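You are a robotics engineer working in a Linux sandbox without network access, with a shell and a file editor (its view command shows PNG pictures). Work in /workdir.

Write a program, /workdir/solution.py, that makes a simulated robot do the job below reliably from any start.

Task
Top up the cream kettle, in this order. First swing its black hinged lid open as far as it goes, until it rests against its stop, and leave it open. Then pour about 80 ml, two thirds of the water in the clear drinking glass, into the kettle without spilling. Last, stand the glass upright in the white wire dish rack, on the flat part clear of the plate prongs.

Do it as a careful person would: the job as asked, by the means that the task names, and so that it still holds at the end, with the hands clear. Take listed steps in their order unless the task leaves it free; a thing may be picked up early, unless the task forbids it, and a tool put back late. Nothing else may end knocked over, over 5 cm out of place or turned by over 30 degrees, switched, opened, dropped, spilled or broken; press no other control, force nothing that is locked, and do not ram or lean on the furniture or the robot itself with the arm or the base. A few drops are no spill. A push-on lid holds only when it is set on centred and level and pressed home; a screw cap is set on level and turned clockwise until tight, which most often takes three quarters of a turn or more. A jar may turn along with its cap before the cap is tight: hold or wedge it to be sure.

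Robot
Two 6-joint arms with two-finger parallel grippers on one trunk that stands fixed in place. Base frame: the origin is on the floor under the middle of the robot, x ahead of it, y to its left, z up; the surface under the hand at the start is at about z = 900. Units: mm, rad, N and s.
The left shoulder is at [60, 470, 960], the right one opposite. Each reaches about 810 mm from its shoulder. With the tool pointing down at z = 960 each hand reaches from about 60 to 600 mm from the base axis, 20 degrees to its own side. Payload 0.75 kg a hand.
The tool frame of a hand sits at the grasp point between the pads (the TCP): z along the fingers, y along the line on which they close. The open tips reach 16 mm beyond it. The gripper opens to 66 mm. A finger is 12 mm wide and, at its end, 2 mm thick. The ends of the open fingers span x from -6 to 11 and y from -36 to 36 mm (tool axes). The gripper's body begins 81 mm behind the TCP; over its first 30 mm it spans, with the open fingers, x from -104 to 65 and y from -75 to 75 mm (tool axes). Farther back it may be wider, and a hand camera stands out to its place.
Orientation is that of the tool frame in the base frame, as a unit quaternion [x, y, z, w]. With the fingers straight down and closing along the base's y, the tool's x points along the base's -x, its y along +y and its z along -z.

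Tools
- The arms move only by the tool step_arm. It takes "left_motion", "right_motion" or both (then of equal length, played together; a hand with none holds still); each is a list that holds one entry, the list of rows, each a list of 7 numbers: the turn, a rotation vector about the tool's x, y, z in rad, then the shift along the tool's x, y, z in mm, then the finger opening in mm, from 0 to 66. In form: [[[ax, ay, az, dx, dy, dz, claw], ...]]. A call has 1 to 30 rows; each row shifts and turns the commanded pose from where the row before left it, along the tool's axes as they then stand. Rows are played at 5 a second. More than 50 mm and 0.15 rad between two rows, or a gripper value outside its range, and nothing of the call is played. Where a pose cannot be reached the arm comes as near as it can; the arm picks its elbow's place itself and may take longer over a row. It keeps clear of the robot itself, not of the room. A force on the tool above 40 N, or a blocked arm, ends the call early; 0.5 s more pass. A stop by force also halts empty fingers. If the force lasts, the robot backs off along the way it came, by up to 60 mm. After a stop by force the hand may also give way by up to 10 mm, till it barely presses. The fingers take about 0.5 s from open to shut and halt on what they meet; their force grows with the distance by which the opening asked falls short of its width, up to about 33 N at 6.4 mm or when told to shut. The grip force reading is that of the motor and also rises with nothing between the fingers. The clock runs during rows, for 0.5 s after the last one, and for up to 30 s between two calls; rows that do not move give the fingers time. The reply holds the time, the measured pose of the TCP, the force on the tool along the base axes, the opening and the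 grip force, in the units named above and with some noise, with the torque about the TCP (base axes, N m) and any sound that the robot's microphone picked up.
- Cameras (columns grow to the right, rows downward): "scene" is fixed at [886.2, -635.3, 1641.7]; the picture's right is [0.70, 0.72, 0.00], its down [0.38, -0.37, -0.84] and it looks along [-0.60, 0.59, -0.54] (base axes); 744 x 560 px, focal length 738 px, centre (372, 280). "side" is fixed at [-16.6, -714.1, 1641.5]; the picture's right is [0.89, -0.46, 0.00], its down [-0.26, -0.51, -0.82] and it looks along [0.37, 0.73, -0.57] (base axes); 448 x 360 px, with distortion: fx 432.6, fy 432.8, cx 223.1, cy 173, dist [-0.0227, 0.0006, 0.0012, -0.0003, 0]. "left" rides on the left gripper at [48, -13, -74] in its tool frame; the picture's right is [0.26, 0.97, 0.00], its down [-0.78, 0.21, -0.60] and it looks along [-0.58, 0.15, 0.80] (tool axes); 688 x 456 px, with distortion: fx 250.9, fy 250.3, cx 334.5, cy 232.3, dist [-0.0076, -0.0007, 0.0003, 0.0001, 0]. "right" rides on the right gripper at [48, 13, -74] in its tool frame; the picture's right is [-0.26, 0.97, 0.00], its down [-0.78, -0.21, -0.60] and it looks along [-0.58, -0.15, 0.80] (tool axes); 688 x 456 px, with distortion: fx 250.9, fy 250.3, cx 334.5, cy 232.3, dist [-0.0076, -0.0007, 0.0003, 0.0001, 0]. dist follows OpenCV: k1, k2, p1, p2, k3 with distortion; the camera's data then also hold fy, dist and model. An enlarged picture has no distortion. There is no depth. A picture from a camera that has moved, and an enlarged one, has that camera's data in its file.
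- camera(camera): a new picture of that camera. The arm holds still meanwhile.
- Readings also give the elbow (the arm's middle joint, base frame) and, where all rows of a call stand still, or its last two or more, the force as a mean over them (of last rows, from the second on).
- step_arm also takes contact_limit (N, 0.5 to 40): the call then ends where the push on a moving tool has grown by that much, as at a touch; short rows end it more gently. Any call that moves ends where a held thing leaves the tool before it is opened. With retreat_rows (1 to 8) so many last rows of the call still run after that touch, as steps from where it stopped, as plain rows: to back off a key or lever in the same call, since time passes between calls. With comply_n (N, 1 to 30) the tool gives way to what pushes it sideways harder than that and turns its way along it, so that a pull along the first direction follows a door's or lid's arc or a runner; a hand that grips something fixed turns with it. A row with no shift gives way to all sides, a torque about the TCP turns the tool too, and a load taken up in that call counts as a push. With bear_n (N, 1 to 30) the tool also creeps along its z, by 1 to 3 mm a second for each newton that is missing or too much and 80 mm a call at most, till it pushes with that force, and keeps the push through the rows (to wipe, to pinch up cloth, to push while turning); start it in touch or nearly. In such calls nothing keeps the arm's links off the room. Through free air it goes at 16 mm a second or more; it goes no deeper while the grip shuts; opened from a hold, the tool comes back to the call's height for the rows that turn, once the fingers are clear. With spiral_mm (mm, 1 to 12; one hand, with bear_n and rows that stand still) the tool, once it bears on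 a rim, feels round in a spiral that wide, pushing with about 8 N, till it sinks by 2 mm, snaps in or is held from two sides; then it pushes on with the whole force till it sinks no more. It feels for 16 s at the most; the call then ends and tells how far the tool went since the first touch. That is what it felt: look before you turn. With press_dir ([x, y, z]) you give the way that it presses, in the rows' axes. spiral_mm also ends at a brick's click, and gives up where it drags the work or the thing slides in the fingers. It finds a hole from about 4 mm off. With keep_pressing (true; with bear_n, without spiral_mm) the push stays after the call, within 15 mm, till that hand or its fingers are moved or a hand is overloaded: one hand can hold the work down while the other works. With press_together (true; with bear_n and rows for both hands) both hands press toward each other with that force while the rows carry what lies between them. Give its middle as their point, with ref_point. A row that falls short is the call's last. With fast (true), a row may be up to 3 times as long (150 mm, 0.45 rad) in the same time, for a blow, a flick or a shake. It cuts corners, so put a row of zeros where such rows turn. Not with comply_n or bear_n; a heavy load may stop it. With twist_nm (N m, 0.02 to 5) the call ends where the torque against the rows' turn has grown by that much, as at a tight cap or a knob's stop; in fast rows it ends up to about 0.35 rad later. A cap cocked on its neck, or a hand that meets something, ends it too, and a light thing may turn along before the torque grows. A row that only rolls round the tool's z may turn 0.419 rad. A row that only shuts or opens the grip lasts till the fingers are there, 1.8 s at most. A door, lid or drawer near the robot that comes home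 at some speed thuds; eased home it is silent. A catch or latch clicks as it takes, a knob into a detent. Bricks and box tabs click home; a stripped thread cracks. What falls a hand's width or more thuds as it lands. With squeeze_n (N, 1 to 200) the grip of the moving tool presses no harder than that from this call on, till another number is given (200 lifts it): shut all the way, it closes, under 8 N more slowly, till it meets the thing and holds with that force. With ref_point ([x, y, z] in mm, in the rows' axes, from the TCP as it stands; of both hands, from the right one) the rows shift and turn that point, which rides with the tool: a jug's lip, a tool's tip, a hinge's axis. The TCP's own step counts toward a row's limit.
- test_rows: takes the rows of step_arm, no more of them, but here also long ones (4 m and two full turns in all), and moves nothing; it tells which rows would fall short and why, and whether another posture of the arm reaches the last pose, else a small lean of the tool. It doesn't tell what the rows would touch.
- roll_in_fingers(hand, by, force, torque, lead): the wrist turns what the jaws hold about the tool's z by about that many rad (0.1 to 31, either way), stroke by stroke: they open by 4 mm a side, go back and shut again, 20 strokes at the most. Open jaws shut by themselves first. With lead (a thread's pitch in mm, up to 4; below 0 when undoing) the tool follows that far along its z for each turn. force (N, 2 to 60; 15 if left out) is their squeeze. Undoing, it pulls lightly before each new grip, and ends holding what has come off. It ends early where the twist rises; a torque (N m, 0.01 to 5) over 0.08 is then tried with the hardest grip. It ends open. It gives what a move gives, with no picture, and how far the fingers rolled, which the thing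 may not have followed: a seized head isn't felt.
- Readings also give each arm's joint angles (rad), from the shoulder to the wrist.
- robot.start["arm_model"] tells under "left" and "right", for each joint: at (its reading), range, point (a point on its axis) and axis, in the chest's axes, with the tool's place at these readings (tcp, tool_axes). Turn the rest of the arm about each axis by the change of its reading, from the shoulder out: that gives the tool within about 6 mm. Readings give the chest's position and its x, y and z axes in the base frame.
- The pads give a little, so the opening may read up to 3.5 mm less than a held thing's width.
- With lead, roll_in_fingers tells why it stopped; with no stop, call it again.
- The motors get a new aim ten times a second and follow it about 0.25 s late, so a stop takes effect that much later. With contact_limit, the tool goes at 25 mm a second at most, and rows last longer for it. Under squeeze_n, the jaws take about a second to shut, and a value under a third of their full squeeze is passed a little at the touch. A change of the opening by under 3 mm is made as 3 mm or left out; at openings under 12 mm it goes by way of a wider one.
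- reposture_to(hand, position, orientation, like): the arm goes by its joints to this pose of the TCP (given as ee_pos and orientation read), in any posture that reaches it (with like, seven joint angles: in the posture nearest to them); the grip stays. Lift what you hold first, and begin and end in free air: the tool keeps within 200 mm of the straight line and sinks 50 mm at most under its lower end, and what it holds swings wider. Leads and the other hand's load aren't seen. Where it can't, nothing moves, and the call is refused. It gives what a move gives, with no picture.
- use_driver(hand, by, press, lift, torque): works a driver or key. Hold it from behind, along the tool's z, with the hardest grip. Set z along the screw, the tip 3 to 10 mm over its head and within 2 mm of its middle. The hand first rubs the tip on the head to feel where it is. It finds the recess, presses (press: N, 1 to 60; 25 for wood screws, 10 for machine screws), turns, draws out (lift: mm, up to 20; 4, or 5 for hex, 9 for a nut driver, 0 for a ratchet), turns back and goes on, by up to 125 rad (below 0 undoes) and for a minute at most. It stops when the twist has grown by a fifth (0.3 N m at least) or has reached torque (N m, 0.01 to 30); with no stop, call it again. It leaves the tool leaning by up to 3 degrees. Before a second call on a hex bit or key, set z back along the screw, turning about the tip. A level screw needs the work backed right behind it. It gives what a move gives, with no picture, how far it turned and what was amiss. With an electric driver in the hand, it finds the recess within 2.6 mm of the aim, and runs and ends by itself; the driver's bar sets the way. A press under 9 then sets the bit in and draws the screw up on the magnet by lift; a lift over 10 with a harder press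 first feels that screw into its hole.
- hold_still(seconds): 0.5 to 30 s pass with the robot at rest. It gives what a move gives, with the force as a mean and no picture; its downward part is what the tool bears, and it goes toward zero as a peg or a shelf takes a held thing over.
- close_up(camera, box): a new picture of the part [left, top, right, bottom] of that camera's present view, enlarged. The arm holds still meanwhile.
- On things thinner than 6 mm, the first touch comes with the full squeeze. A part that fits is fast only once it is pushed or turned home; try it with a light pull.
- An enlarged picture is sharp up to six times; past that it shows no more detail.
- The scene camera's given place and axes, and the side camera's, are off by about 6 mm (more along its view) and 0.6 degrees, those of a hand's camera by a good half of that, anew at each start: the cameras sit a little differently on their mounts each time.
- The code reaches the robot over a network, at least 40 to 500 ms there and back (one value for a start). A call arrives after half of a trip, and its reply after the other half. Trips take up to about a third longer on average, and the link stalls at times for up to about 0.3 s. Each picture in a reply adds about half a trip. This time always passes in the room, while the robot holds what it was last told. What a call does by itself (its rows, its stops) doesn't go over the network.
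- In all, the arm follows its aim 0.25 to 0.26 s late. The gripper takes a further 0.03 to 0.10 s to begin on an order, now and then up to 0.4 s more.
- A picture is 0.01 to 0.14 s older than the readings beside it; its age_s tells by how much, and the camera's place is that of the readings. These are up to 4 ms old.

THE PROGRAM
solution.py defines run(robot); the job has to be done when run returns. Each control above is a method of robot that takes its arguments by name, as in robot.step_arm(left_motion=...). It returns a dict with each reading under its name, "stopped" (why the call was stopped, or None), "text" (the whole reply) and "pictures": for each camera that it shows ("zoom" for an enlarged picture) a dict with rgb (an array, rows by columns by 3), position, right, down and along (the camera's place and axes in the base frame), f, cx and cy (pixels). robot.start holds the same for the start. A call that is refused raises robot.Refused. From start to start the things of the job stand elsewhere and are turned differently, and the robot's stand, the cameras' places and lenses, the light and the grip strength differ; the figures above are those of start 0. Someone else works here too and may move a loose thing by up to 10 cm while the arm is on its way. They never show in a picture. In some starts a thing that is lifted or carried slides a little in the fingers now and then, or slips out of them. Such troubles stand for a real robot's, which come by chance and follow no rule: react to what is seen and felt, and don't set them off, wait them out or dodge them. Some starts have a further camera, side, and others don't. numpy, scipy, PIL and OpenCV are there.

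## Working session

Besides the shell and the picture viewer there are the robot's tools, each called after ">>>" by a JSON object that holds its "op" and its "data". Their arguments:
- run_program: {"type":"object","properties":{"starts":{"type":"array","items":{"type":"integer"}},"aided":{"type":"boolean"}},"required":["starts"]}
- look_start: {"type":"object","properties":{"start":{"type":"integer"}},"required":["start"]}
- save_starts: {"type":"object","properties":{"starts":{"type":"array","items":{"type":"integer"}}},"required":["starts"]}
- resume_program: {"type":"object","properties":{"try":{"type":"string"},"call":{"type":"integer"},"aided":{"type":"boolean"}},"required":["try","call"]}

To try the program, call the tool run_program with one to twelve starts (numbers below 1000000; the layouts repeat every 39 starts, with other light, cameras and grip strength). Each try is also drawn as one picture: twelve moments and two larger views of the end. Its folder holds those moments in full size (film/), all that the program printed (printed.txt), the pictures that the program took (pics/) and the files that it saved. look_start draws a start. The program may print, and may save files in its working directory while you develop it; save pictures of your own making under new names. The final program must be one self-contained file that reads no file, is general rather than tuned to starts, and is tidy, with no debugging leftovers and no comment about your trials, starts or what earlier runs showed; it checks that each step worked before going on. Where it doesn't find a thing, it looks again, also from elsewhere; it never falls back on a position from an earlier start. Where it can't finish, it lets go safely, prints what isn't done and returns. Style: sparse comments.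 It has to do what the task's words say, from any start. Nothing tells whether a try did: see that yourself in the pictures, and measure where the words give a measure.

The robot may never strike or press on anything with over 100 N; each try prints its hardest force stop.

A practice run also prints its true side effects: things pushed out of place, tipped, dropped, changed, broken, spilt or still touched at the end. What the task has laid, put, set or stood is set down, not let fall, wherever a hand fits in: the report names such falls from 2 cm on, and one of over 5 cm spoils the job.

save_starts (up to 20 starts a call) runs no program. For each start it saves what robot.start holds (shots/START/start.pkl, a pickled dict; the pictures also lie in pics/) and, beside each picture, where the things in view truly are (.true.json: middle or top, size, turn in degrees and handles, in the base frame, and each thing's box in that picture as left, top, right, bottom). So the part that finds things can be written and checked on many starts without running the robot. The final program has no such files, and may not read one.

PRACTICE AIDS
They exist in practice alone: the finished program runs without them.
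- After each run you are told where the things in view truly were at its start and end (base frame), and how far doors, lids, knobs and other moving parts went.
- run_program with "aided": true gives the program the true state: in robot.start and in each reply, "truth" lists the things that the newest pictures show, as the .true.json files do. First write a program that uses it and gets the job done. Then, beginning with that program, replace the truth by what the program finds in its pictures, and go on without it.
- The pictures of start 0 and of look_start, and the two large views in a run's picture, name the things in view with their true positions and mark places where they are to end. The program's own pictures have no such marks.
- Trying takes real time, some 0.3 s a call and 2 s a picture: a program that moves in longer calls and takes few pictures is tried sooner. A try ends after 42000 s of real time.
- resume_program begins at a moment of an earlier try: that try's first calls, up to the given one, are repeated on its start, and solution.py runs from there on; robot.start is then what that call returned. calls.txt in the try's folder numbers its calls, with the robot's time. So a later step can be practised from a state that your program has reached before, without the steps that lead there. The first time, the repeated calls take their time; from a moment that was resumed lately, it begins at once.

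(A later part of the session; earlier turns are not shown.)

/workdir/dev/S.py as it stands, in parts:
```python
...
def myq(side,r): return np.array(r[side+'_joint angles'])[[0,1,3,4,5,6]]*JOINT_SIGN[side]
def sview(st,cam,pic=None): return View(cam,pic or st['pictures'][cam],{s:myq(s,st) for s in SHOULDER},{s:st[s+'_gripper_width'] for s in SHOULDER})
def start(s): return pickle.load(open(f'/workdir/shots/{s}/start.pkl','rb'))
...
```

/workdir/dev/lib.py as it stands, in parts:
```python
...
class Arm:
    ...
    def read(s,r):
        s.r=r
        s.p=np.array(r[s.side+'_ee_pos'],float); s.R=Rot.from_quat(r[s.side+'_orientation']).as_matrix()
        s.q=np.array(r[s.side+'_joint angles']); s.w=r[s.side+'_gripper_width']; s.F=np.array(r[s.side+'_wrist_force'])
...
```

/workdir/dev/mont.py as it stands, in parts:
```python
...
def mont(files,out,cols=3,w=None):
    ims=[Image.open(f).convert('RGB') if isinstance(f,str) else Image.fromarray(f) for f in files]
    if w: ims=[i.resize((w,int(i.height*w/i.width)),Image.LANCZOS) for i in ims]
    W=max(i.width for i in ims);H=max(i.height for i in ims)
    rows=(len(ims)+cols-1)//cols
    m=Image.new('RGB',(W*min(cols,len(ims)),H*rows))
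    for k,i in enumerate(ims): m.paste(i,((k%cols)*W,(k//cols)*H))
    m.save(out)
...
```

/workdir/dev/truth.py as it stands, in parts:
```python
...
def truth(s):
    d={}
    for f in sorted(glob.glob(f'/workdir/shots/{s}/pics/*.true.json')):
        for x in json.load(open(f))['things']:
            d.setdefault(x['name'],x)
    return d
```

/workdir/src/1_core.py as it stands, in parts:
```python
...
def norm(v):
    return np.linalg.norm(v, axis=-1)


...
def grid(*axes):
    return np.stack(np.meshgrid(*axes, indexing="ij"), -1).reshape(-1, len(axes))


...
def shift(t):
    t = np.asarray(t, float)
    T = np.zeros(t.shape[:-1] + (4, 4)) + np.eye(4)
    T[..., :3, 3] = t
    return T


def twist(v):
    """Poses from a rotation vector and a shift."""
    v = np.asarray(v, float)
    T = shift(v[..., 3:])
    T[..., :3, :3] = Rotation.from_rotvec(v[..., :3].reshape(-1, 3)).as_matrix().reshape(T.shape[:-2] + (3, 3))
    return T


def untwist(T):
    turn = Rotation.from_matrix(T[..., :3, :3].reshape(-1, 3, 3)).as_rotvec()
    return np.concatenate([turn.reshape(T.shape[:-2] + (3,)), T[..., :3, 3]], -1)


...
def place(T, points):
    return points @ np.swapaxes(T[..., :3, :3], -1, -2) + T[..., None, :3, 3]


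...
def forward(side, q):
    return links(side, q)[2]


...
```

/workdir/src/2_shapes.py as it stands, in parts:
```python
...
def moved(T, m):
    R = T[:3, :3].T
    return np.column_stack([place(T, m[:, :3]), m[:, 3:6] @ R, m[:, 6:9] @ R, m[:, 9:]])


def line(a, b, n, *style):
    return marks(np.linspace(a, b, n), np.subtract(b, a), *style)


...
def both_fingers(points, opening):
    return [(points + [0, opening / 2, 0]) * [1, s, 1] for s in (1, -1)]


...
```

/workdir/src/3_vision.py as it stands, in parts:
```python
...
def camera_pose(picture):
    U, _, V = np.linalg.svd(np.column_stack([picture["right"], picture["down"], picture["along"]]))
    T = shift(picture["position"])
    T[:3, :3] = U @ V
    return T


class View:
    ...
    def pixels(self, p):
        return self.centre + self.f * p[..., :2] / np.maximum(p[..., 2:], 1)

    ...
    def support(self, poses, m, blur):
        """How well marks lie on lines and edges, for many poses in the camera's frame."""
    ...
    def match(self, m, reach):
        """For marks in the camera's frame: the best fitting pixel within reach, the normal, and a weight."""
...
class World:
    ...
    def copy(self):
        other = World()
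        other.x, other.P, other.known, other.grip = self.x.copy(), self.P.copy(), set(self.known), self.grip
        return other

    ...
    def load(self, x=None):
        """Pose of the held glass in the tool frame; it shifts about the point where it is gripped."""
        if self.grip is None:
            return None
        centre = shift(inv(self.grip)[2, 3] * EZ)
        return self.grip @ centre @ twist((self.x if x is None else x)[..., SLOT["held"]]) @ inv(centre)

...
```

```bash
cd /workdir; cat dev/lib.py dev/truth.py dev/mont.py dev/e3.py; python -c "
import sys;sys.path.insert(0,'dev')
from truth import truth
import json;print(json.dumps(truth(7))[:2500])"; ls shots/7 shots/7/pics; cat shots/7/pics/000_left.json
```

```text
import numpy as np, time, pickle
from scipy.spatial.transform import Rotation as Rot
np.set_printoptions(precision=2,suppress=True,linewidth=160)
VERB=False
def rv(v): return Rot.from_rotvec(v).as_matrix()
def logR(R): return Rot.from_matrix(R).as_rotvec()
def unit(v): v=np.asarray(v,float); return v/np.linalg.norm(v)
def Rz(a): return rv([0,0,a])
def Ry(a): return rv([0,a,0])
def Rx(a): return rv([a,0,0])
def toolR(az,pitch,roll=0):
    return Rz(az)@Ry(np.pi/2+pitch)@Rz(roll)
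class Arm:
    def __init__(s,robot,side):
        s.robot=robot; s.side=side; s.read(robot.start); s.cp=s.p.copy(); s.cR=s.R.copy(); s.grip=66.
    def read(s,r):
        s.r=r
        s.p=np.array(r[s.side+'_ee_pos'],float); s.R=Rot.from_quat(r[s.side+'_orientation']).as_matrix()
        s.q=np.array(r[s.side+'_joint angles']); s.w=r[s.side+'_gripper_width']; s.F=np.array(r[s.side+'_wrist_force'])
    def rows(s,poses,grip=None,mm=30,rad=0.12):
        if grip is not None: s.grip=grip
        rows=[]; p,R=s.cp,s.cR
        for P,Q in poses:
            w=logR(R.T@Q); n=int(max(1,np.ceil(np.linalg.norm(P-p)/mm),np.ceil(np.linalg.norm(w)/rad)))
            d=(P-p)/n
            for i in range(n):
                rows.append([*(w/n),*(R.T@d),s.grip]); R=R@rv(w/n); p=p+d
        s.cp,s.cR=p,R
        return [[float(x) for x in r] for r in rows]
    def go(s,poses,grip=None,mm=30,rad=0.12,**kw):
        rows=s.rows(poses,grip,mm,rad)
        for i in range(0,len(rows),30):
            r=s.robot.step_arm(**{s.side+'_motion':[rows[i:i+30]]},**kw); s.read(r)
            if r['stopped']: print('STOP',r['stopped']); break
        if VERB: print(s.side,'t',r['time_s'],'cmd',s.cp,'err',s.p-s.cp,'rot',np.degrees(logR(s.R@s.cR.T)),'F',s.F,'w',s.w,'q',s.q)
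        return r
def tr(r):
    t=r['truth']
    if isinstance(t,dict): t=t['things']
    return {x['name']:x for x in t}
def proj(p,X):
    d=np.asarray(X,float)-p['position']; z=d@p['along']
    return np.stack([p['cx']+p['f']*(d@p['right'])/z,p['cy']+p['f']*(d@p['down'])/z],-1)
import json,glob
def truth(s):
    d={}
    for f in sorted(glob.glob(f'/workdir/shots/{s}/pics/*.true.json')):
        for x in json.load(open(f))['things']:
            d.setdefault(x['name'],x)
    return d
import sys
from PIL import Image
def mont(files,out,cols=3,w=None):
    ims=[Image.open(f).convert('RGB') if isinstance(f,str) else Image.fromarray(f) for f in files]
    if w: ims=[i.resize((w,int(i.height*w/i.width)),Image.LANCZOS) for i in ims]
    W=max(i.width for i in ims);H=max(i.height for i in ims)
    rows=(len(ims)+cols-1)//cols
    m=Image.new('RGB',(W*min(cols,len(ims)),H*rows))
    for k,i in enumerate(ims): m.paste(i,((k%cols)*W,(k//cols)*H))
    m.save(out)
if __name__=='__main__':
    mont(sys.argv[4:],sys.argv[1],int(sys.argv[2]),int(sys.argv[3]) or None)
def run(robot):
    sc=robot.start['pictures']['scene']
    L=Arm(robot,'left'); log=[]; pics=[]
    def go(A,*a,**k):
        r=A.go(*a,**k); log.append((A.side,A.cp,A.cR,{k:v for k,v in r.items() if k not in('pictures','truth')})); return r
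    P=np.array([520,230,1180.]); d=unit(P-sc['position'])
    z=unit(np.cross(d,[0,0,1])); z=unit(z*np.cos(.5)+np.cross(d,z)*np.sin(.5)*np.sign(-np.cross(d,z)[2]))
    for nm,y in (('y',d),('x',np.cross(z,d))):
        R=np.c_[np.cross(y,z),y,z]
        if R[2,0]>0 and nm=='y': R=R@Rz(np.pi)
        if R[1,1]<0 and nm=='x': R=R@Rz(np.pi)
        go(L,[(P,R)])
        u=proj(sc,P-100*z); r=robot.close_up(camera='scene',box=[int(u[0]-140),int(max(0,u[1]-105)),int(u[0]+140),int(max(0,u[1]-105)+210)])
        pics.append((nm,L.p,L.R,r['pictures']['zoom']))
    go(L,[(np.array([480,330,1200.]),toolR(-.3,np.radians(45)))])
    Rr=Arm(robot,'right'); go(Rr,[(np.array([450,-300,1250.]),toolR(.4,np.radians(40)))])
    for w in (66,55,40,24,0,66):
        for A in (L,Rr):
            go(A,[(A.cp,A.cR)]*3,grip=w); pics.append((A.side,A.w,None,robot.camera(camera=A.side)['pictures'][A.side]))
    # friction study, crossing of the wrist's straight posture
    az=-.2; d=np.array([np.cos(az),np.sin(az),0]); S=np.array([60,470,0])
    for r_,z_,p_ in ((380,1100,40),(380,1040,30),(380,1000,20),(380,1003,20),(380,1006,20),(380,1009,20),(380,1012,20),(380,1015,20),(380,1030,20),(380,1200,20),(480,1200,20),(380,1100,20),(380,1100,45)):
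        go(L,[(S+r_*d+[0,0,z_],toolR(az,np.radians(p_)))])
    for k in (1,1,1,1,1,-1,-1,-1,-1,-1,-1,10,-10):
        go(L,[(L.cp+k*L.cR[:,1],L.cR)])
    r=L.go([(L.cp+[0,0,-60],L.cR)],contact_limit=3); print(r['text'])
    print(robot.test_rows(left_motion=[[[0,0,0,0,0,600,66]]])['text'])
    pickle.dump((log,pics),open('log.pkl','wb'))
{"kettle lid": {"name": "kettle lid", "centre": [378.0, -55.0, 1099.0], "handles": [[393.0, -59.0, 1122.0]], "moves": "turns", "axis": [-0.28, -0.96, 0.0], "pivot": [322.0, -38.0, 1099.0], "now": -0.0, "shut_open": [0.0, 82.0]}, "drinking glass": {"name": "drinking glass", "centre": [367.0, 320.0, 956.0], "size": [59.0, 58.0, 112.0], "yaw": 115.0, "tilt": 0, "foot_top_z": [900.0, 1012.0], "box": [90, 93, 206, 153]}, "kettle": {"name": "kettle", "centre": [351.0, -46.0, 998.0], "size": [219.0, 156.0, 196.0], "yaw": 164.0, "tilt": 0, "foot_top_z": [900.0, 1096.0], "handles": [[261.0, -20.0, 1013.0]]}, "rack": {"name": "rack", "top": [595.0, 310.0, 928.0], "size": [380.0, 134.0], "yaw": -90.0}, "sponge": {"name": "sponge", "centre": [450.0, 605.0, 916.0], "corners": [[498.0, 630.0, 903.0], [409.0, 639.0, 903.0], [402.0, 580.0, 903.0], [491.0, 571.0, 929.0]], "top_z": 932.0, "box": [355, 177, 415, 243]}, "dishwasher tablet": {"name": "dishwasher tablet", "centre": [567.0, -432.0, 911.0], "size": [26.0, 36.0, 15.0], "yaw": -86.0, "tilt": 0, "foot_top_z": [904.0, 919.0]}, "tablet dish": {"name": "tablet dish", "centre": [570.0, -470.0, 917.0], "size": [130.0, 90.0, 35.0], "yaw": -86.0, "tilt": 0, "foot_top_z": [900.0, 935.0]}, "steel scourer": {"name": "steel scourer", "centre": [563.0, 606.0, 915.0], "corners": [[593.0, 602.0, 914.0], [571.0, 634.0, 914.0], [535.0, 610.0, 917.0], [559.0, 576.0, 919.0]], "top_z": 931.0, "box": [344, 244, 384,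 280]}, "mug": {"name": "mug", "centre": [565.0, -325.0, 947.0], "size": [116.0, 78.0, 95.0], "yaw": -130.0, "tilt": 0, "foot_top_z": [900.0, 995.0], "handles": [[531.0, -366.0, 955.0]]}, "dishwasher program dial": {"name": "dishwasher program dial", "centre": [255.0, 340.0, 777.0], "handles": [[252.0, 340.0, 777.0]], "moves": "turns", "axis": [1.0, 0.0, 0.0], "pivot": [266.0, 340.0, 777.0], "now": 0.0, "shut_open": [0.0, 240.0]}, "washing-up liquid": {"name": "washing-up liquid", "centre": [665.0, 605.0, 1012.0], "size": [78.0, 50.0, 225.0], "yaw": -15.0, "tilt": 0, "foot_top_z": [900.0, 1125.0], "box": [335, 279, 376, 416]}, "carrot end": {"name": "carrot end", "centre": [615.0, -665.0, 914.0], "size": [28.0, 28.0, 16.0], "yaw": -80.0, "tilt": 0, "foot_top_z": [906.0, 922.0]}}
shots/7:
pics
start.pkl

shots/7/pics:
000_left.json
000_left.png
000_left.true.json
000_right.json
000_right.png
000_right.true.json
000_scene.json
000_scene.png
000_scene.true.json
000_side.json
000_side.png
000_side.true.json
{"position": [251.2, 456.4, 1234.0], "right": [-0.259, 0.9658, 0.0032], "down": [0.7782, 0.2068, 0.5929], "along": [0.572, 0.156, -0.8053], "f": 250.9, "cx": 334.5, "cy": 232.3, "fy": 250.3, "dist": [-0.0076, -0.0007, 0.0003, 0.0001, 0], "model": "radial", "age_s": 0.111}
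```

View /workdir/dev/v.png

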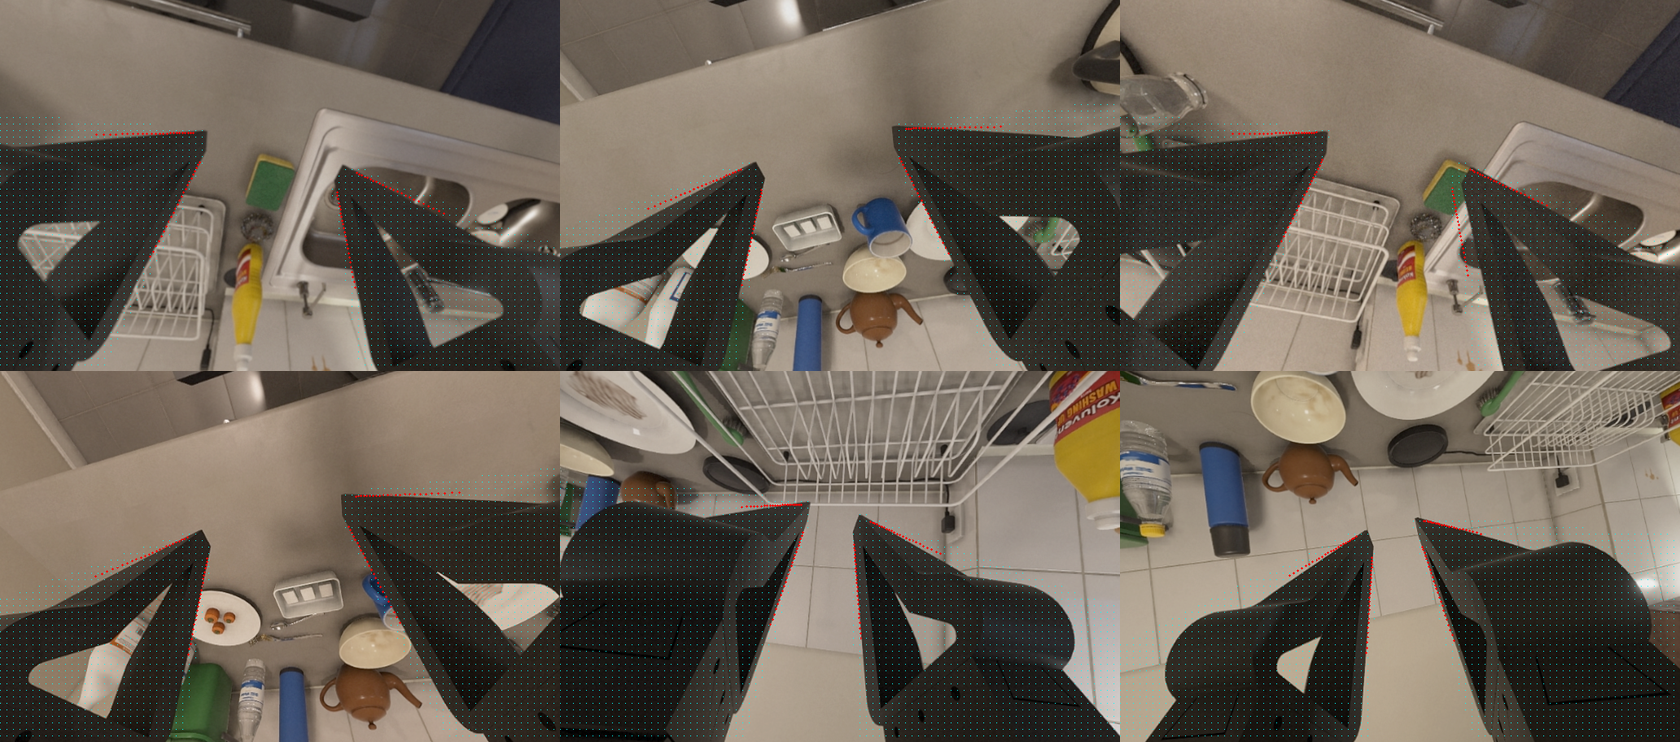

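```bash
cd /workdir; cat > dev/fingercal.py <<'E'
from S import *
log,pics=pickle.load(open('runs/005_start7/log.pkl','rb'))
items=[]
for s in range(39):
    st=start(s)
    for side in SHOULDER: items.append(((s,side),sview(st,side)))
for (side,w,_,pic),lg in zip(pics[2:],log[4:]):
    items.append(((7,side),sview(lg[3],side,pic)))
keys=sorted(set(k for k,v in items))
E=np.array([[-1.5,0,16],[-17,4,-25],[10.5,2,16],[18,15,-20.],[-1.5,0,16],[10.5,0,16]])
def fm(E,o):
    P=[]
    for s,(a,b,c,d,e,f) in zip((1,-1),both_fingers(E,o)):
        P+=[line(a+(b-a)*.04,b,20,STEP,0,-s*EY),line(c+(d-c)*.08,d,20,STEP,0,EX+s*EY),line(e+(f-e)*.15,e+(f-e)*.85,6,STEP,0,EZ)]
    return np.vstack(P)
Ts=[inv(v.told)@forward(v.camera,v.joints[v.camera]) for k,v in items]
L={k:np.zeros(6) for k in keys}
def cam(i,l): return inv(twist(l))@Ts[i]
def coarse():
    g=grid(*[np.arange(-12,12.1,1.5)]*3)
    for i,(k,v) in enumerate(items[:78]):
        m=fm(E,v.openings[v.camera])[::2]
        sc=v.support(shift(-g)@Ts[i],m,2.0)-.002*(norm(g)/3.5)**2; L[k][3:]=g[sc.argmax()]
t=time.time();coarse();print(time.time()-t)
E0=E.copy(); sp=np.r_[rad([.3]*3),3.5,3.5,3.5]
for it,reach in enumerate([10,8,6,5,4,3,3,3,3,3]):
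    N=18+6*len(keys); H=np.zeros((N,N)); g=np.zeros(N); rs=[]
    for i,(k,v) in enumerate(items):
        o=v.openings[v.camera]; q,n,wt=v.match(moved(cam(i,L[k]),fm(E,o)),reach)
        f=lambda E,l:((v.pixels(place(cam(i,l),fm(E,o)[:,:3]))-q)*n).sum(1)
        r=f(E,L[k]); J=[(f(E+1e-3*np.eye(18)[j].reshape(6,3),L[k])-r)/1e-3 for j in range(18)]+[(f(E,L[k]+1e-4*np.eye(6)[j])-r)/1e-4 for j in range(6)]
        J=np.array(J).T; w=wt/(1+(r/(reach/3))**2)**2/1.0; ix=np.r_[:18,18+6*keys.index(k)+np.arange(6)]
        H[np.ix_(ix,ix)]+=(J.T*w)@J; g[ix]-=(J.T*w)@r; rs.append((r,wt))
    pr=np.r_[np.tile([5,5,5.],6),np.tile(sp,len(keys))]; pr[[2,5,8,11]]=.01; pr[[12,15]]=.01; pr[[13,16]]=1
    x=np.r_[(E-E0).ravel(),np.ravel([L[k] for k in keys])]
    d=np.linalg.solve(H+np.diag(pr**-2),g-x/pr**2); E=E+d[:18].reshape(6,3)
    for j,k in enumerate(keys): L[k]=L[k]+d[18+6*j:24+6*j]
    l=np.array(list(L.values())); R=np.array([r for r,w in rs])
    print(it,np.median(abs(R)).round(2),(abs(R)<.7).mean().round(2),l[:,3:].mean(0),l[:,3:].std(0),np.degrees(l[:,:3].std(0)))
print(E.round(2).tolist()); print(np.median(R,0))
for s in (7,12,14):
    for side in SHOULDER:
        v=sview(start(s),side); print(s,side,(inv(forward(side,v.joints[side]))@v.told)[:3,:3]@L[(s,side)][3:])
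print(sorted((abs(R)<.7).mean(1).round(2))[:12])
ims=[]
for i in (0,1,2,3,82,83):
    k,v=items[i]; im=cv2.resize((255*(v.rgb/255)**.6).astype(np.uint8),None,fx=2,fy=2)
    for u in (v.pixels(place(cam(i,L[k]),fm(E,v.openings[v.camera])[:,:3]))+.5)*2-.5: cv2.circle(im,tuple(np.round(u).astype(int).tolist()),1,(255,0,0),-1)
    ims.append(im[250:750,200:1150])
mont(ims,'dev/v.png',2,800)
E
time python dev/fingercal.py
```

```text
5.740461349487305
0 1.51 0.26 [ 0.28 -0.13 -0.15] [2.17 2.51 4.27] [0.16 0.13 0.23]
1 0.18 0.84 [ 0.26 -0.14 -0.24] [2.17 2.53 4.3 ] [0.16 0.14 0.25]
2 0.12 0.86 [ 0.25 -0.13 -0.23] [2.18 2.52 4.31] [0.16 0.13 0.27]
3 0.12 0.88 [ 0.25 -0.13 -0.21] [2.18 2.51 4.32] [0.16 0.13 0.27]
4 0.12 0.88 [ 0.24 -0.12 -0.18] [2.16 2.52 4.31] [0.16 0.13 0.27]
5 0.12 0.88 [ 0.25 -0.12 -0.15] [2.14 2.53 4.3 ] [0.15 0.12 0.25]
6 0.11 0.88 [ 0.25 -0.11 -0.14] [2.13 2.54 4.29] [0.15 0.11 0.24]
7 0.11 0.88 [ 0.25 -0.1  -0.13] [2.13 2.55 4.28] [0.15 0.11 0.23]
8 0.11 0.88 [ 0.25 -0.1  -0.13] [2.12 2.55 4.27] [0.15 0.11 0.22]
9 0.11 0.88 [ 0.25 -0.1  -0.12] [2.12 2.56 4.27] [0.14 0.11 0.22]
[[-2.27, 0.26, 16.0], [-16.8, 4.26, -25.0], [7.57, 2.63, 16.0], [15.35, 16.9, -20.0], [-1.5, 0.24, 16.51], [10.5, 0.52, 16.78]]
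[-0.04 -0.03 -0.05 -0.05 -0.04 -0.02  0.01 -0.04 -0.02 -0.01 -0.04 -0.06 -0.03  0.01  0.01 -0.03 -0.04 -0.01  0.02  0.08 -0.02 -0.04 -0.03 -0.03 -0.03  0.   -0.01 -0.
 -0.    0.    0.01 -0.02 -0.01 -0.01 -0.03 -0.01 -0.02 -0.01  0.   -0.02  0.01 -0.04 -0.03 -0.05  0.03  0.8   0.06  0.06  0.06  0.03  0.02 -0.01 -0.   -0.01 -0.01 -0.03
 -0.05 -0.04  0.03  0.04  0.04  0.03  0.03  0.05  0.04  0.01  0.09  0.03  0.02  0.01  0.01  0.03 -0.02  0.    0.02  0.01  0.03  0.02  0.03  0.    0.04  0.01  0.02  0.02
  0.02  0.05  0.05  0.   -0.06 -0.09 -0.05  0.49]
7 left [-3.3   1.72 -2.71]
7 right [ 2.21 -0.73 -1.67]
12 left [0.21 0.32 1.37]
12 right [ 4.91  4.01 -3.97]
14 left [ 5.42 -2.78 -6.62]
14 right [-2.17  2.35 -3.5 ]
[np.float64(0.04), np.float64(0.07), np.float64(0.11), np.float64(0.17), np.float64(0.22), np.float64(0.23), np.float64(0.27), np.float64(0.42), np.float64(0.45), np.float64(0.46), np.float64(0.49), np.float64(0.61)]
real	0m16.658s
user	0m14.059s
sys	0m1.580s
```

```bash
cd /workdir; sed -i 's/^for i in (0,1,2,3,82,83):/print([(items[i][0],round((abs(R[i])<.7).mean(),2)) for i in np.argsort((abs(R)<.7).mean(1))[:12]])\nfor i in np.argsort((abs(R)<.7).mean(1))[:12]:/; s/mont(ims,.dev\/v.png.,2,800)/mont(ims,"dev\/v.png",3,520)/; s/^E=np.array.*/E=np.array([[-2.27, 0.26, 16.0], [-16.8, 4.26, -25.0], [7.57, 2.63, 16.0], [15.35, 16.9, -20.0], [-2.2, 0.24, 16.51], [7.5, 0.52, 16.78]])/' dev/fingercal.py; python dev/fingercal.py | tail -14 | cut -c1-400
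```

```text
9 0.1 0.9 [ 0.24 -0.08 -0.1 ] [2.13 2.57 4.28] [0.14 0.11 0.22]
[[-2.51, 0.36, 16.0], [-17.06, 4.37, -25.0], [7.47, 2.84, 16.0], [15.22, 17.18, -20.0], [-2.2, 0.31, 16.6], [7.5, 0.52, 17.03]]
[-0.04 -0.04 -0.03 -0.05 -0.03 -0.02  0.01 -0.02 -0.01 -0.02 -0.04 -0.03 -0.04  0.01 -0.   -0.05 -0.05 -0.    0.02  0.08 -0.01 -0.05 -0.03 -0.02 -0.01 -0.01 -0.02  0.01
 -0.    0.    0.   -0.03 -0.   -0.03 -0.02 -0.02 -0.   -0.    0.02 -0.03 -0.   -0.03 -0.04 -0.01  0.    0.01  0.06  0.05  0.06  0.03  0.02 -0.   -0.   -0.02 -0.   -0.03
 -0.04 -0.04  0.03  0.04  0.04  0.03  0.02  0.05  0.03  0.    0.09  0.03  0.03  0.    0.01  0.02 -0.01  0.    0.    0.02  0.02  0.02  0.03  0.    0.04  0.    0.04  0.02
  0.03  0.03  0.01  0.01 -0.01 -0.03 -0.03 -0.03]
7 left [-3.36  1.59 -2.7 ]
7 right [ 2.2  -0.73 -1.69]
12 left [0.17 0.29 1.37]
12 right [ 4.89  4.05 -3.98]
14 left [ 5.43 -2.8  -6.66]
14 right [-2.22  2.37 -3.5 ]
[np.float64(0.07), np.float64(0.09), np.float64(0.14), np.float64(0.15), np.float64(0.2), np.float64(0.25), np.float64(0.27), np.float64(0.41), np.float64(0.46), np.float64(0.5), np.float64(0.53), np.float64(0.64)]
[((7, 'right'), np.float64(0.07)), ((7, 'left'), np.float64(0.09)), ((7, 'right'), np.float64(0.14)), ((7, 'left'), np.float64(0.15)), ((7, 'right'), np.float64(0.2)), ((7, 'left'), np.float64(0.25)), ((7, 'right'), np.float64(0.27)), ((7, 'left'), np.float64(0.41)), ((7, 'right'), np.float64(0.46)), ((7, 'left'), np.float64(0.5)), ((7, 'left'), np.float64(0.53)), ((7, 'left'), np.float64(0.64))]
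```

View /workdir/dev/v.png

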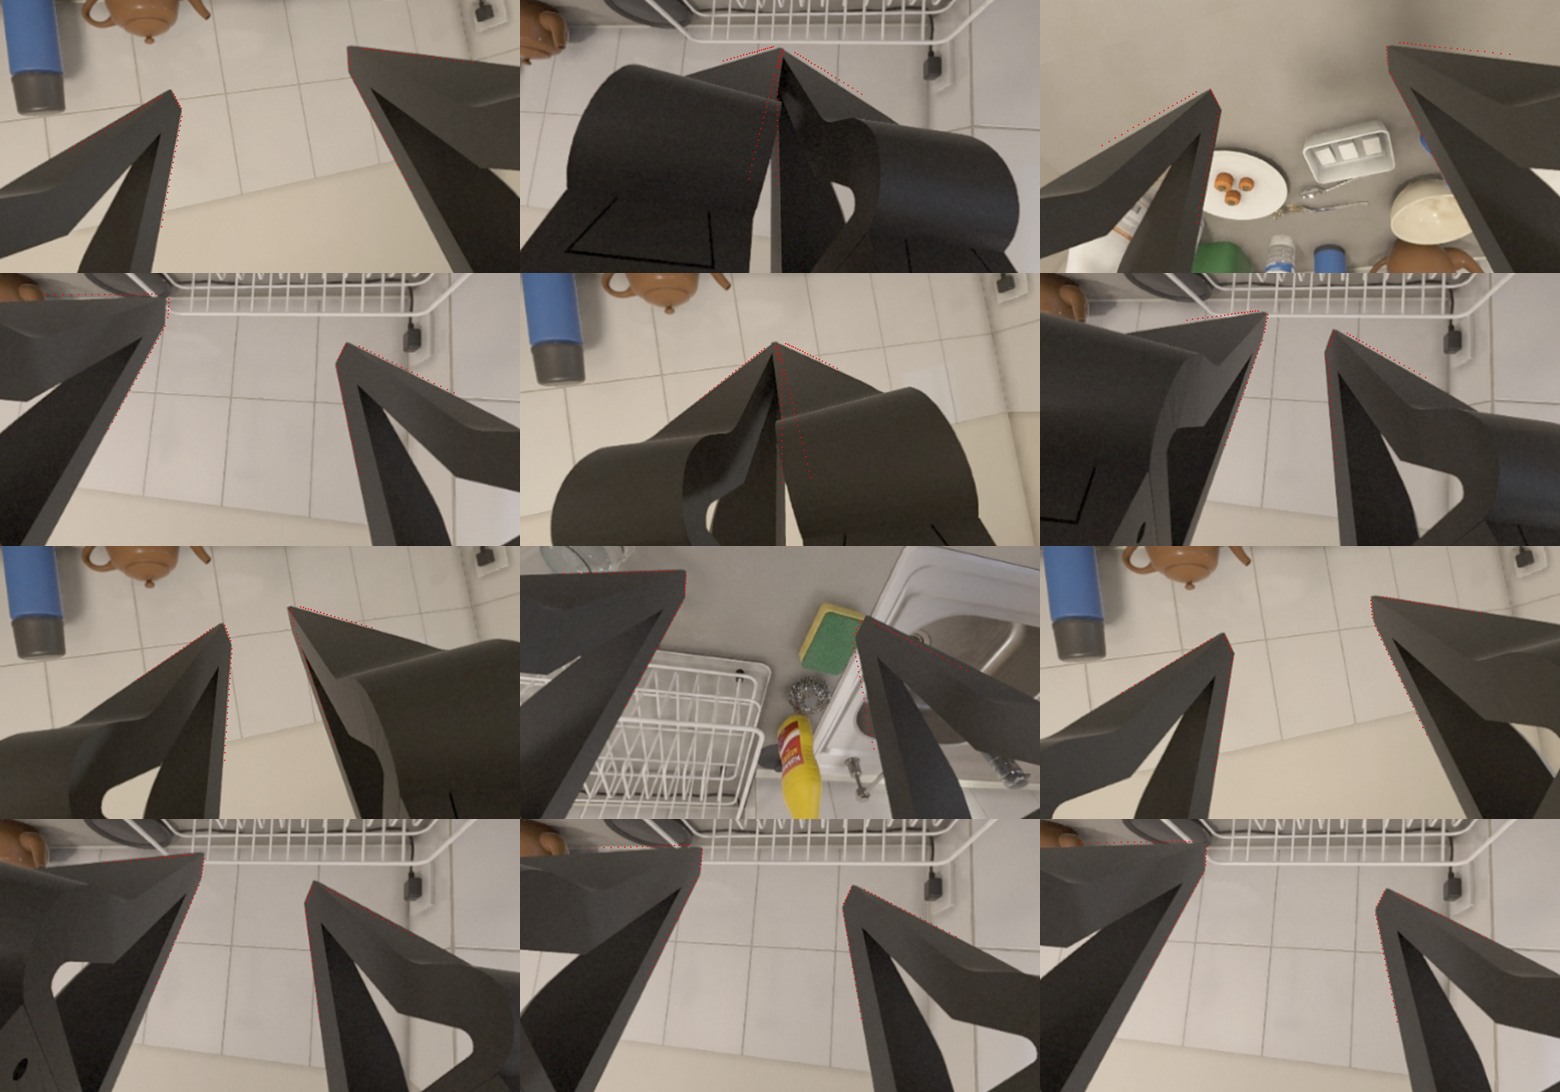

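```bash
cd /workdir; python - <<'E'
s=open('dev/fingercal.py').read()
s=s.replace("L={k:np.zeros(6) for k in keys}","print(np.array([inv(T)[:3,3] for T in Ts[:78:2]]).std(0),inv(Ts[0])[:3,3],inv(Ts[1])[:3,3])\nfor i in range(78,len(items)): Ts[i]=Ts[14+(items[i][0][1]=='right')]\nL={k:np.zeros(6) for k in keys}")
open('dev/fingercal.py','w').write(s)
E
python dev/fingercal.py | cut -c1-600
```

```text
[0.45 0.36 0.41] [ 48.14 -12.82 -76.5 ] [ 49.44  13.71 -72.61]
6.151949167251587
0 0.93 0.39 [ 0.25 -0.08 -0.05] [2.18 2.53 4.28] [0.15 0.12 0.24]
1 0.11 0.96 [ 0.25 -0.05 -0.02] [2.11 2.52 4.25] [0.15 0.12 0.24]
2 0.09 0.96 [ 0.25 -0.04  0.  ] [2.09 2.52 4.23] [0.15 0.12 0.23]
3 0.09 0.96 [ 0.25 -0.04  0.  ] [2.09 2.52 4.23] [0.15 0.12 0.23]
4 0.09 0.97 [ 0.24 -0.04  0.  ] [2.09 2.53 4.23] [0.15 0.11 0.23]
5 0.09 0.97 [ 0.24 -0.04  0.  ] [2.09 2.53 4.23] [0.15 0.11 0.23]
6 0.09 0.97 [ 0.24 -0.04  0.  ] [2.09 2.53 4.23] [0.15 0.11 0.23]
7 0.09 0.97 [ 0.24 -0.04  0.  ] [2.09 2.53 4.23] [0.15 0.11 0.22]
8 0.09 0.97 [ 0.24 -0.04  0.  ] [2.09 2.53 4.23] [0.15 0.11 0.22]
9 0.09 0.97 [ 0.24 -0.04  0.  ] [2.09 2.54 4.23] [0.15 0.11 0.22]
[[-1.19, -0.33, 16.0], [-15.77, 3.69, -25.0], [7.84, 1.5, 16.0], [15.58, 15.9, -20.0], [-2.2, -0.24, 15.1], [7.5, -0.05, 15.58]]
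[ 0.03 -0.03 -0.05 -0.02 -0.04 -0.02 -0.   -0.03 -0.03  0.01 -0.01 -0.03 -0.02 -0.   -0.   -0.01 -0.02 -0.02  0.01  0.05 -0.   -0.02 -0.04 -0.04 -0.04 -0.02 -0.02 -0.04
  0.   -0.01 -0.01 -0.03 -0.02 -0.01 -0.04 -0.02 -0.01  0.01 -0.   -0.04  0.03 -0.03 -0.03 -0.02  0.02  0.04  0.09  0.03  0.03  0.03  0.02 -0.   -0.02 -0.02 -0.04 -0.02
 -0.04 -0.02  0.01  0.02  0.06  0.06  0.04  0.04  0.03  0.06  0.13  0.05  0.01 -0.   -0.01 -0.01 -0.   -0.01  0.01  0.01  0.02  0.01  0.01  0.02  0.01  0.02  0.02  0.02
  0.04  0.03  0.04 -0.01 -0.01 -0.03 -0.03 -0.02]
7 left [-4.13  1.93 -1.13]
7 right [ 3.51 -1.19 -1.7 ]
12 left [0.12 0.48 1.4 ]
12 right [ 4.74  3.8  -3.91]
14 left [ 5.34 -2.56 -6.54]
14 right [-2.23  2.16 -3.42]
[np.float64(0.11), np.float64(0.13), np.float64(0.92), np.float64(0.95), np.float64(0.95), np.float64(0.95), np.float64(0.95), np.float64(0.95), np.float64(0.96), np.float64(0.96), np.float64(0.96), np.float64(0.96)]
[((7, 'left'), np.float64(0.11)), ((7, 'right'), np.float64(0.13)), ((7, 'left'), np.float64(0.92)), ((1, 'right'), np.float64(0.95)), ((7, 'left'), np.float64(0.95)), ((11, 'right'), np.float64(0.95)), ((22, 'right'), np.float64(0.95)), ((7, 'right'), np.float64(0.95)), ((26, 'left'), np.float64(0.96)), ((21, 'left'), np.float64(0.96)), ((7, 'left'), np.float64(0.96)), ((11, 'left'), np.float64(0.96))]
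```

```bash
cd /workdir; cat > dev/t.py <<'E'
from S import *
def ee(r,s):
    T=shift(r[s+'_ee_pos']); T[:3,:3]=Rotation.from_quat(r[s+'_orientation']).as_matrix(); return T
for side in SHOULDER:
    D=[];M=[]
    for s in range(39):
        st=start(s); D.append(untwist(inv(forward(side,myq(side,st)))@ee(st,side))); M.append(untwist(inv(ee(st,side))@camera_pose(st['pictures'][side])))
    D=np.array(D);M=np.array(M);print(side,D.mean(0),D.std(0)); np.set_printoptions(precision=4);print(M.mean(0),M.std(0));np.set_printoptions(precision=2)
log,pics=pickle.load(open('runs/005_start7/log.pkl','rb'))
for side,cp,cR,r in log[:6]+log[-30::3]:
    d=ee(r,side)@inv(forward(side,myq(side,r))); print(side,ee(r,side)[:3,3]-forward(side,myq(side,r))[:3,3],np.degrees(untwist(d)[:3]),myq(side,r))
print(json.dumps(start(0)['arm_model'])[:1800])
E
python dev/t.py
```

```text
left [-0.   -0.   -0.   -0.16  0.02 -0.2 ] [0.   0.   0.   0.21 0.18 0.3 ]
[ -0.5438  -0.4186   1.2643  48.5337 -12.8026 -75.4035] [0.0011 0.0013 0.0011 0.4611 0.299  0.4058]
right [-0.   -0.    0.   -0.21  0.09 -0.11] [0.   0.   0.   0.22 0.22 0.23]
[ -0.4487  -0.5827   1.759   48.6101  12.7423 -72.7122] [0.0014 0.0014 0.0011 0.671  0.6144 0.2439]
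left [-0.05  0.7  -0.09] [-0.1   0.    0.13] [-0.58 -0.07  1.64  0.54  0.52 -1.19]
left [ 0.24  0.41 -0.14] [ 0.08 -0.04 -0.01] [-0.58 -0.06  1.64  0.55  0.51  0.37]
left [0.2  0.46 0.07] [-0.05  0.05  0.01] [-0.34 -0.13  1.49  0.03  1.04 -0.03]
right [-0.04  0.07 -0.19] [-0.04 -0.07  0.07] [ 0.42 -0.22  1.41 -0.02  1.1   0.03]
left [-0.13  0.06  0.34] [-0.1  -0.07  0.09] [-0.34 -0.14  1.48  0.03  1.04 -0.03]
right [-0.36  0.38  0.43] [ 0.19 -0.07  0.01] [ 0.42 -0.22  1.41 -0.03  1.09  0.03]
left [-0.05 -0.55  0.23] [-0.19  0.   -0.09] [-0.34 -0.14  1.48  0.03  1.04 -0.03]
right [-0.23  0.04 -0.33] [ 0.09 -0.04  0.01] [ 0.42 -0.22  1.4  -0.02  1.09  0.02]
left [-0.44  0.1   0.39] [-0.02 -0.05  0.1 ] [-0.19 -0.35  2.57  0.01 -0.36 -0.05]
left [-0.31 -0.43 -0.43] [-0.07  0.02 -0.1 ] [-0.2  -0.35  2.57 -0.02 -0.34 -0.04]
left [-0.22  0.24  0.25] [-0.11  0.03  0.12] [-0.2  -0.38  2.54 -0.   -0.23  0.01]
left [-0.39 -0.27 -0.05] [-0.1   0.04  0.05] [-0.2  -0.5   2.35  0.04  0.08 -0.03]
left [ 0.   -0.03  0.2 ] [-0.01 -0.12  0.03] [-0.2  -0.41  2.04 -0.    0.72  0.  ]
left [-0.1  -0.03  0.26] [ 0.01 -0.11 -0.  ] [-0.18 -0.4   2.04 -0.02  0.72  0.03]
left [-0.06  0.19  0.28] [-0.05 -0.11 -0.01] [-0.19 -0.4   2.03 -0.01  0.73  0.01]
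left [-0.64 -0.04  0.1 ] [-0.07 -0.04 -0.05] [-0.2  -0.4   2.03  0.01  0.72 -0.01]
{"left": {"at": [0.0014, -0.33598, 0.0, 1.58476, -0.00017, 1.90101, 0.00209], "range": [[-3.05433, 3.05433], [-1.81514, 1.22173], [0.0, 0.0], [0.03491, 3.10669], [-3.05433, 3.05433], [-1.8326, 2.19911], [-3.05433, 3.05433]], "point": [[60.0, 470.0, -48.1], [60.0, 470.0, 0.0], [60.0, 470.0, 0.0], [17.3, 470.1, 302.9], [207.1, 469.8, 366.1], [301.9, 469.7, 397.8], [301.1, 469.7, 293.0]], "axis": [[0.0, 0.0, -1.0], [0.0013, 1.0, 0.0], [0.0, 0.0, 0.0], [0.0013, 1.0, 0.0], [-0.9486, 0.0013, -0.3164], [0.0012, 1.0, 0.0002], [0.0083, -0.0002, 1.0]], "slides": [false, false, false, false, false, false, false], "tcp": [300.3, 469.7, 198.0], "tool_axes": [[-1.0, -0.0017, 0.0075], [-0.0017, 1.0, 0.0003], [-0.0075, 0.0002, -1.0]]}, "right": {"at": [0.0, -0.33545, 0.0, 1.58441, -0.00087, 1.90101, 0.00227], "range": [[-3.05433, 3.05433], [-1.81514, 1.22173], [0.0, 0.0], [0.03491, 3.10669], [-3.05433, 3.05433], [-1.8326, 2.19911], [-3.05433, 3.05433]], "point": [[60.0, -470.0, -48.0], [60.0, -470.0, 0.0], [60.0, -470.0, 0.0], [17.5, -470.0, 302.9], [207.2, -470.0, 366.1], [302.1, -470.0, 397.8], [301.2, -470.1, 293.0]], "axis": [[0.0, 0.0, 1.0], [0.0, 1.0, 0.0], [0.0, 0.0, 0.0], [0.0, 1.0, 0.0], [0.9487, 0.0, 0.3163], [0.0003, 1.0, -0.0009], [-0.0085, -0.0009, -1.0]], "slides": [false, false, false, false, false, false, false], "tcp": [300.4, -470.2, 198.0], "tool_axes": [[-1.0, 0.0034, 0.0077], [0.0034, 1.0, -0.0009], [-0.0077, -0.0009, -1.0]]}}
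```

```bash
cd /workdir
python dev/mont.py dev/v.png 4 440 runs/004_start{3,7,12,14}/pics/002_*.png runs/004_start{3,7,12,14}/pics/001_*.png runs/004_start{3,7,12,14}/pics/003_*.png
```

```text
(no output)
```

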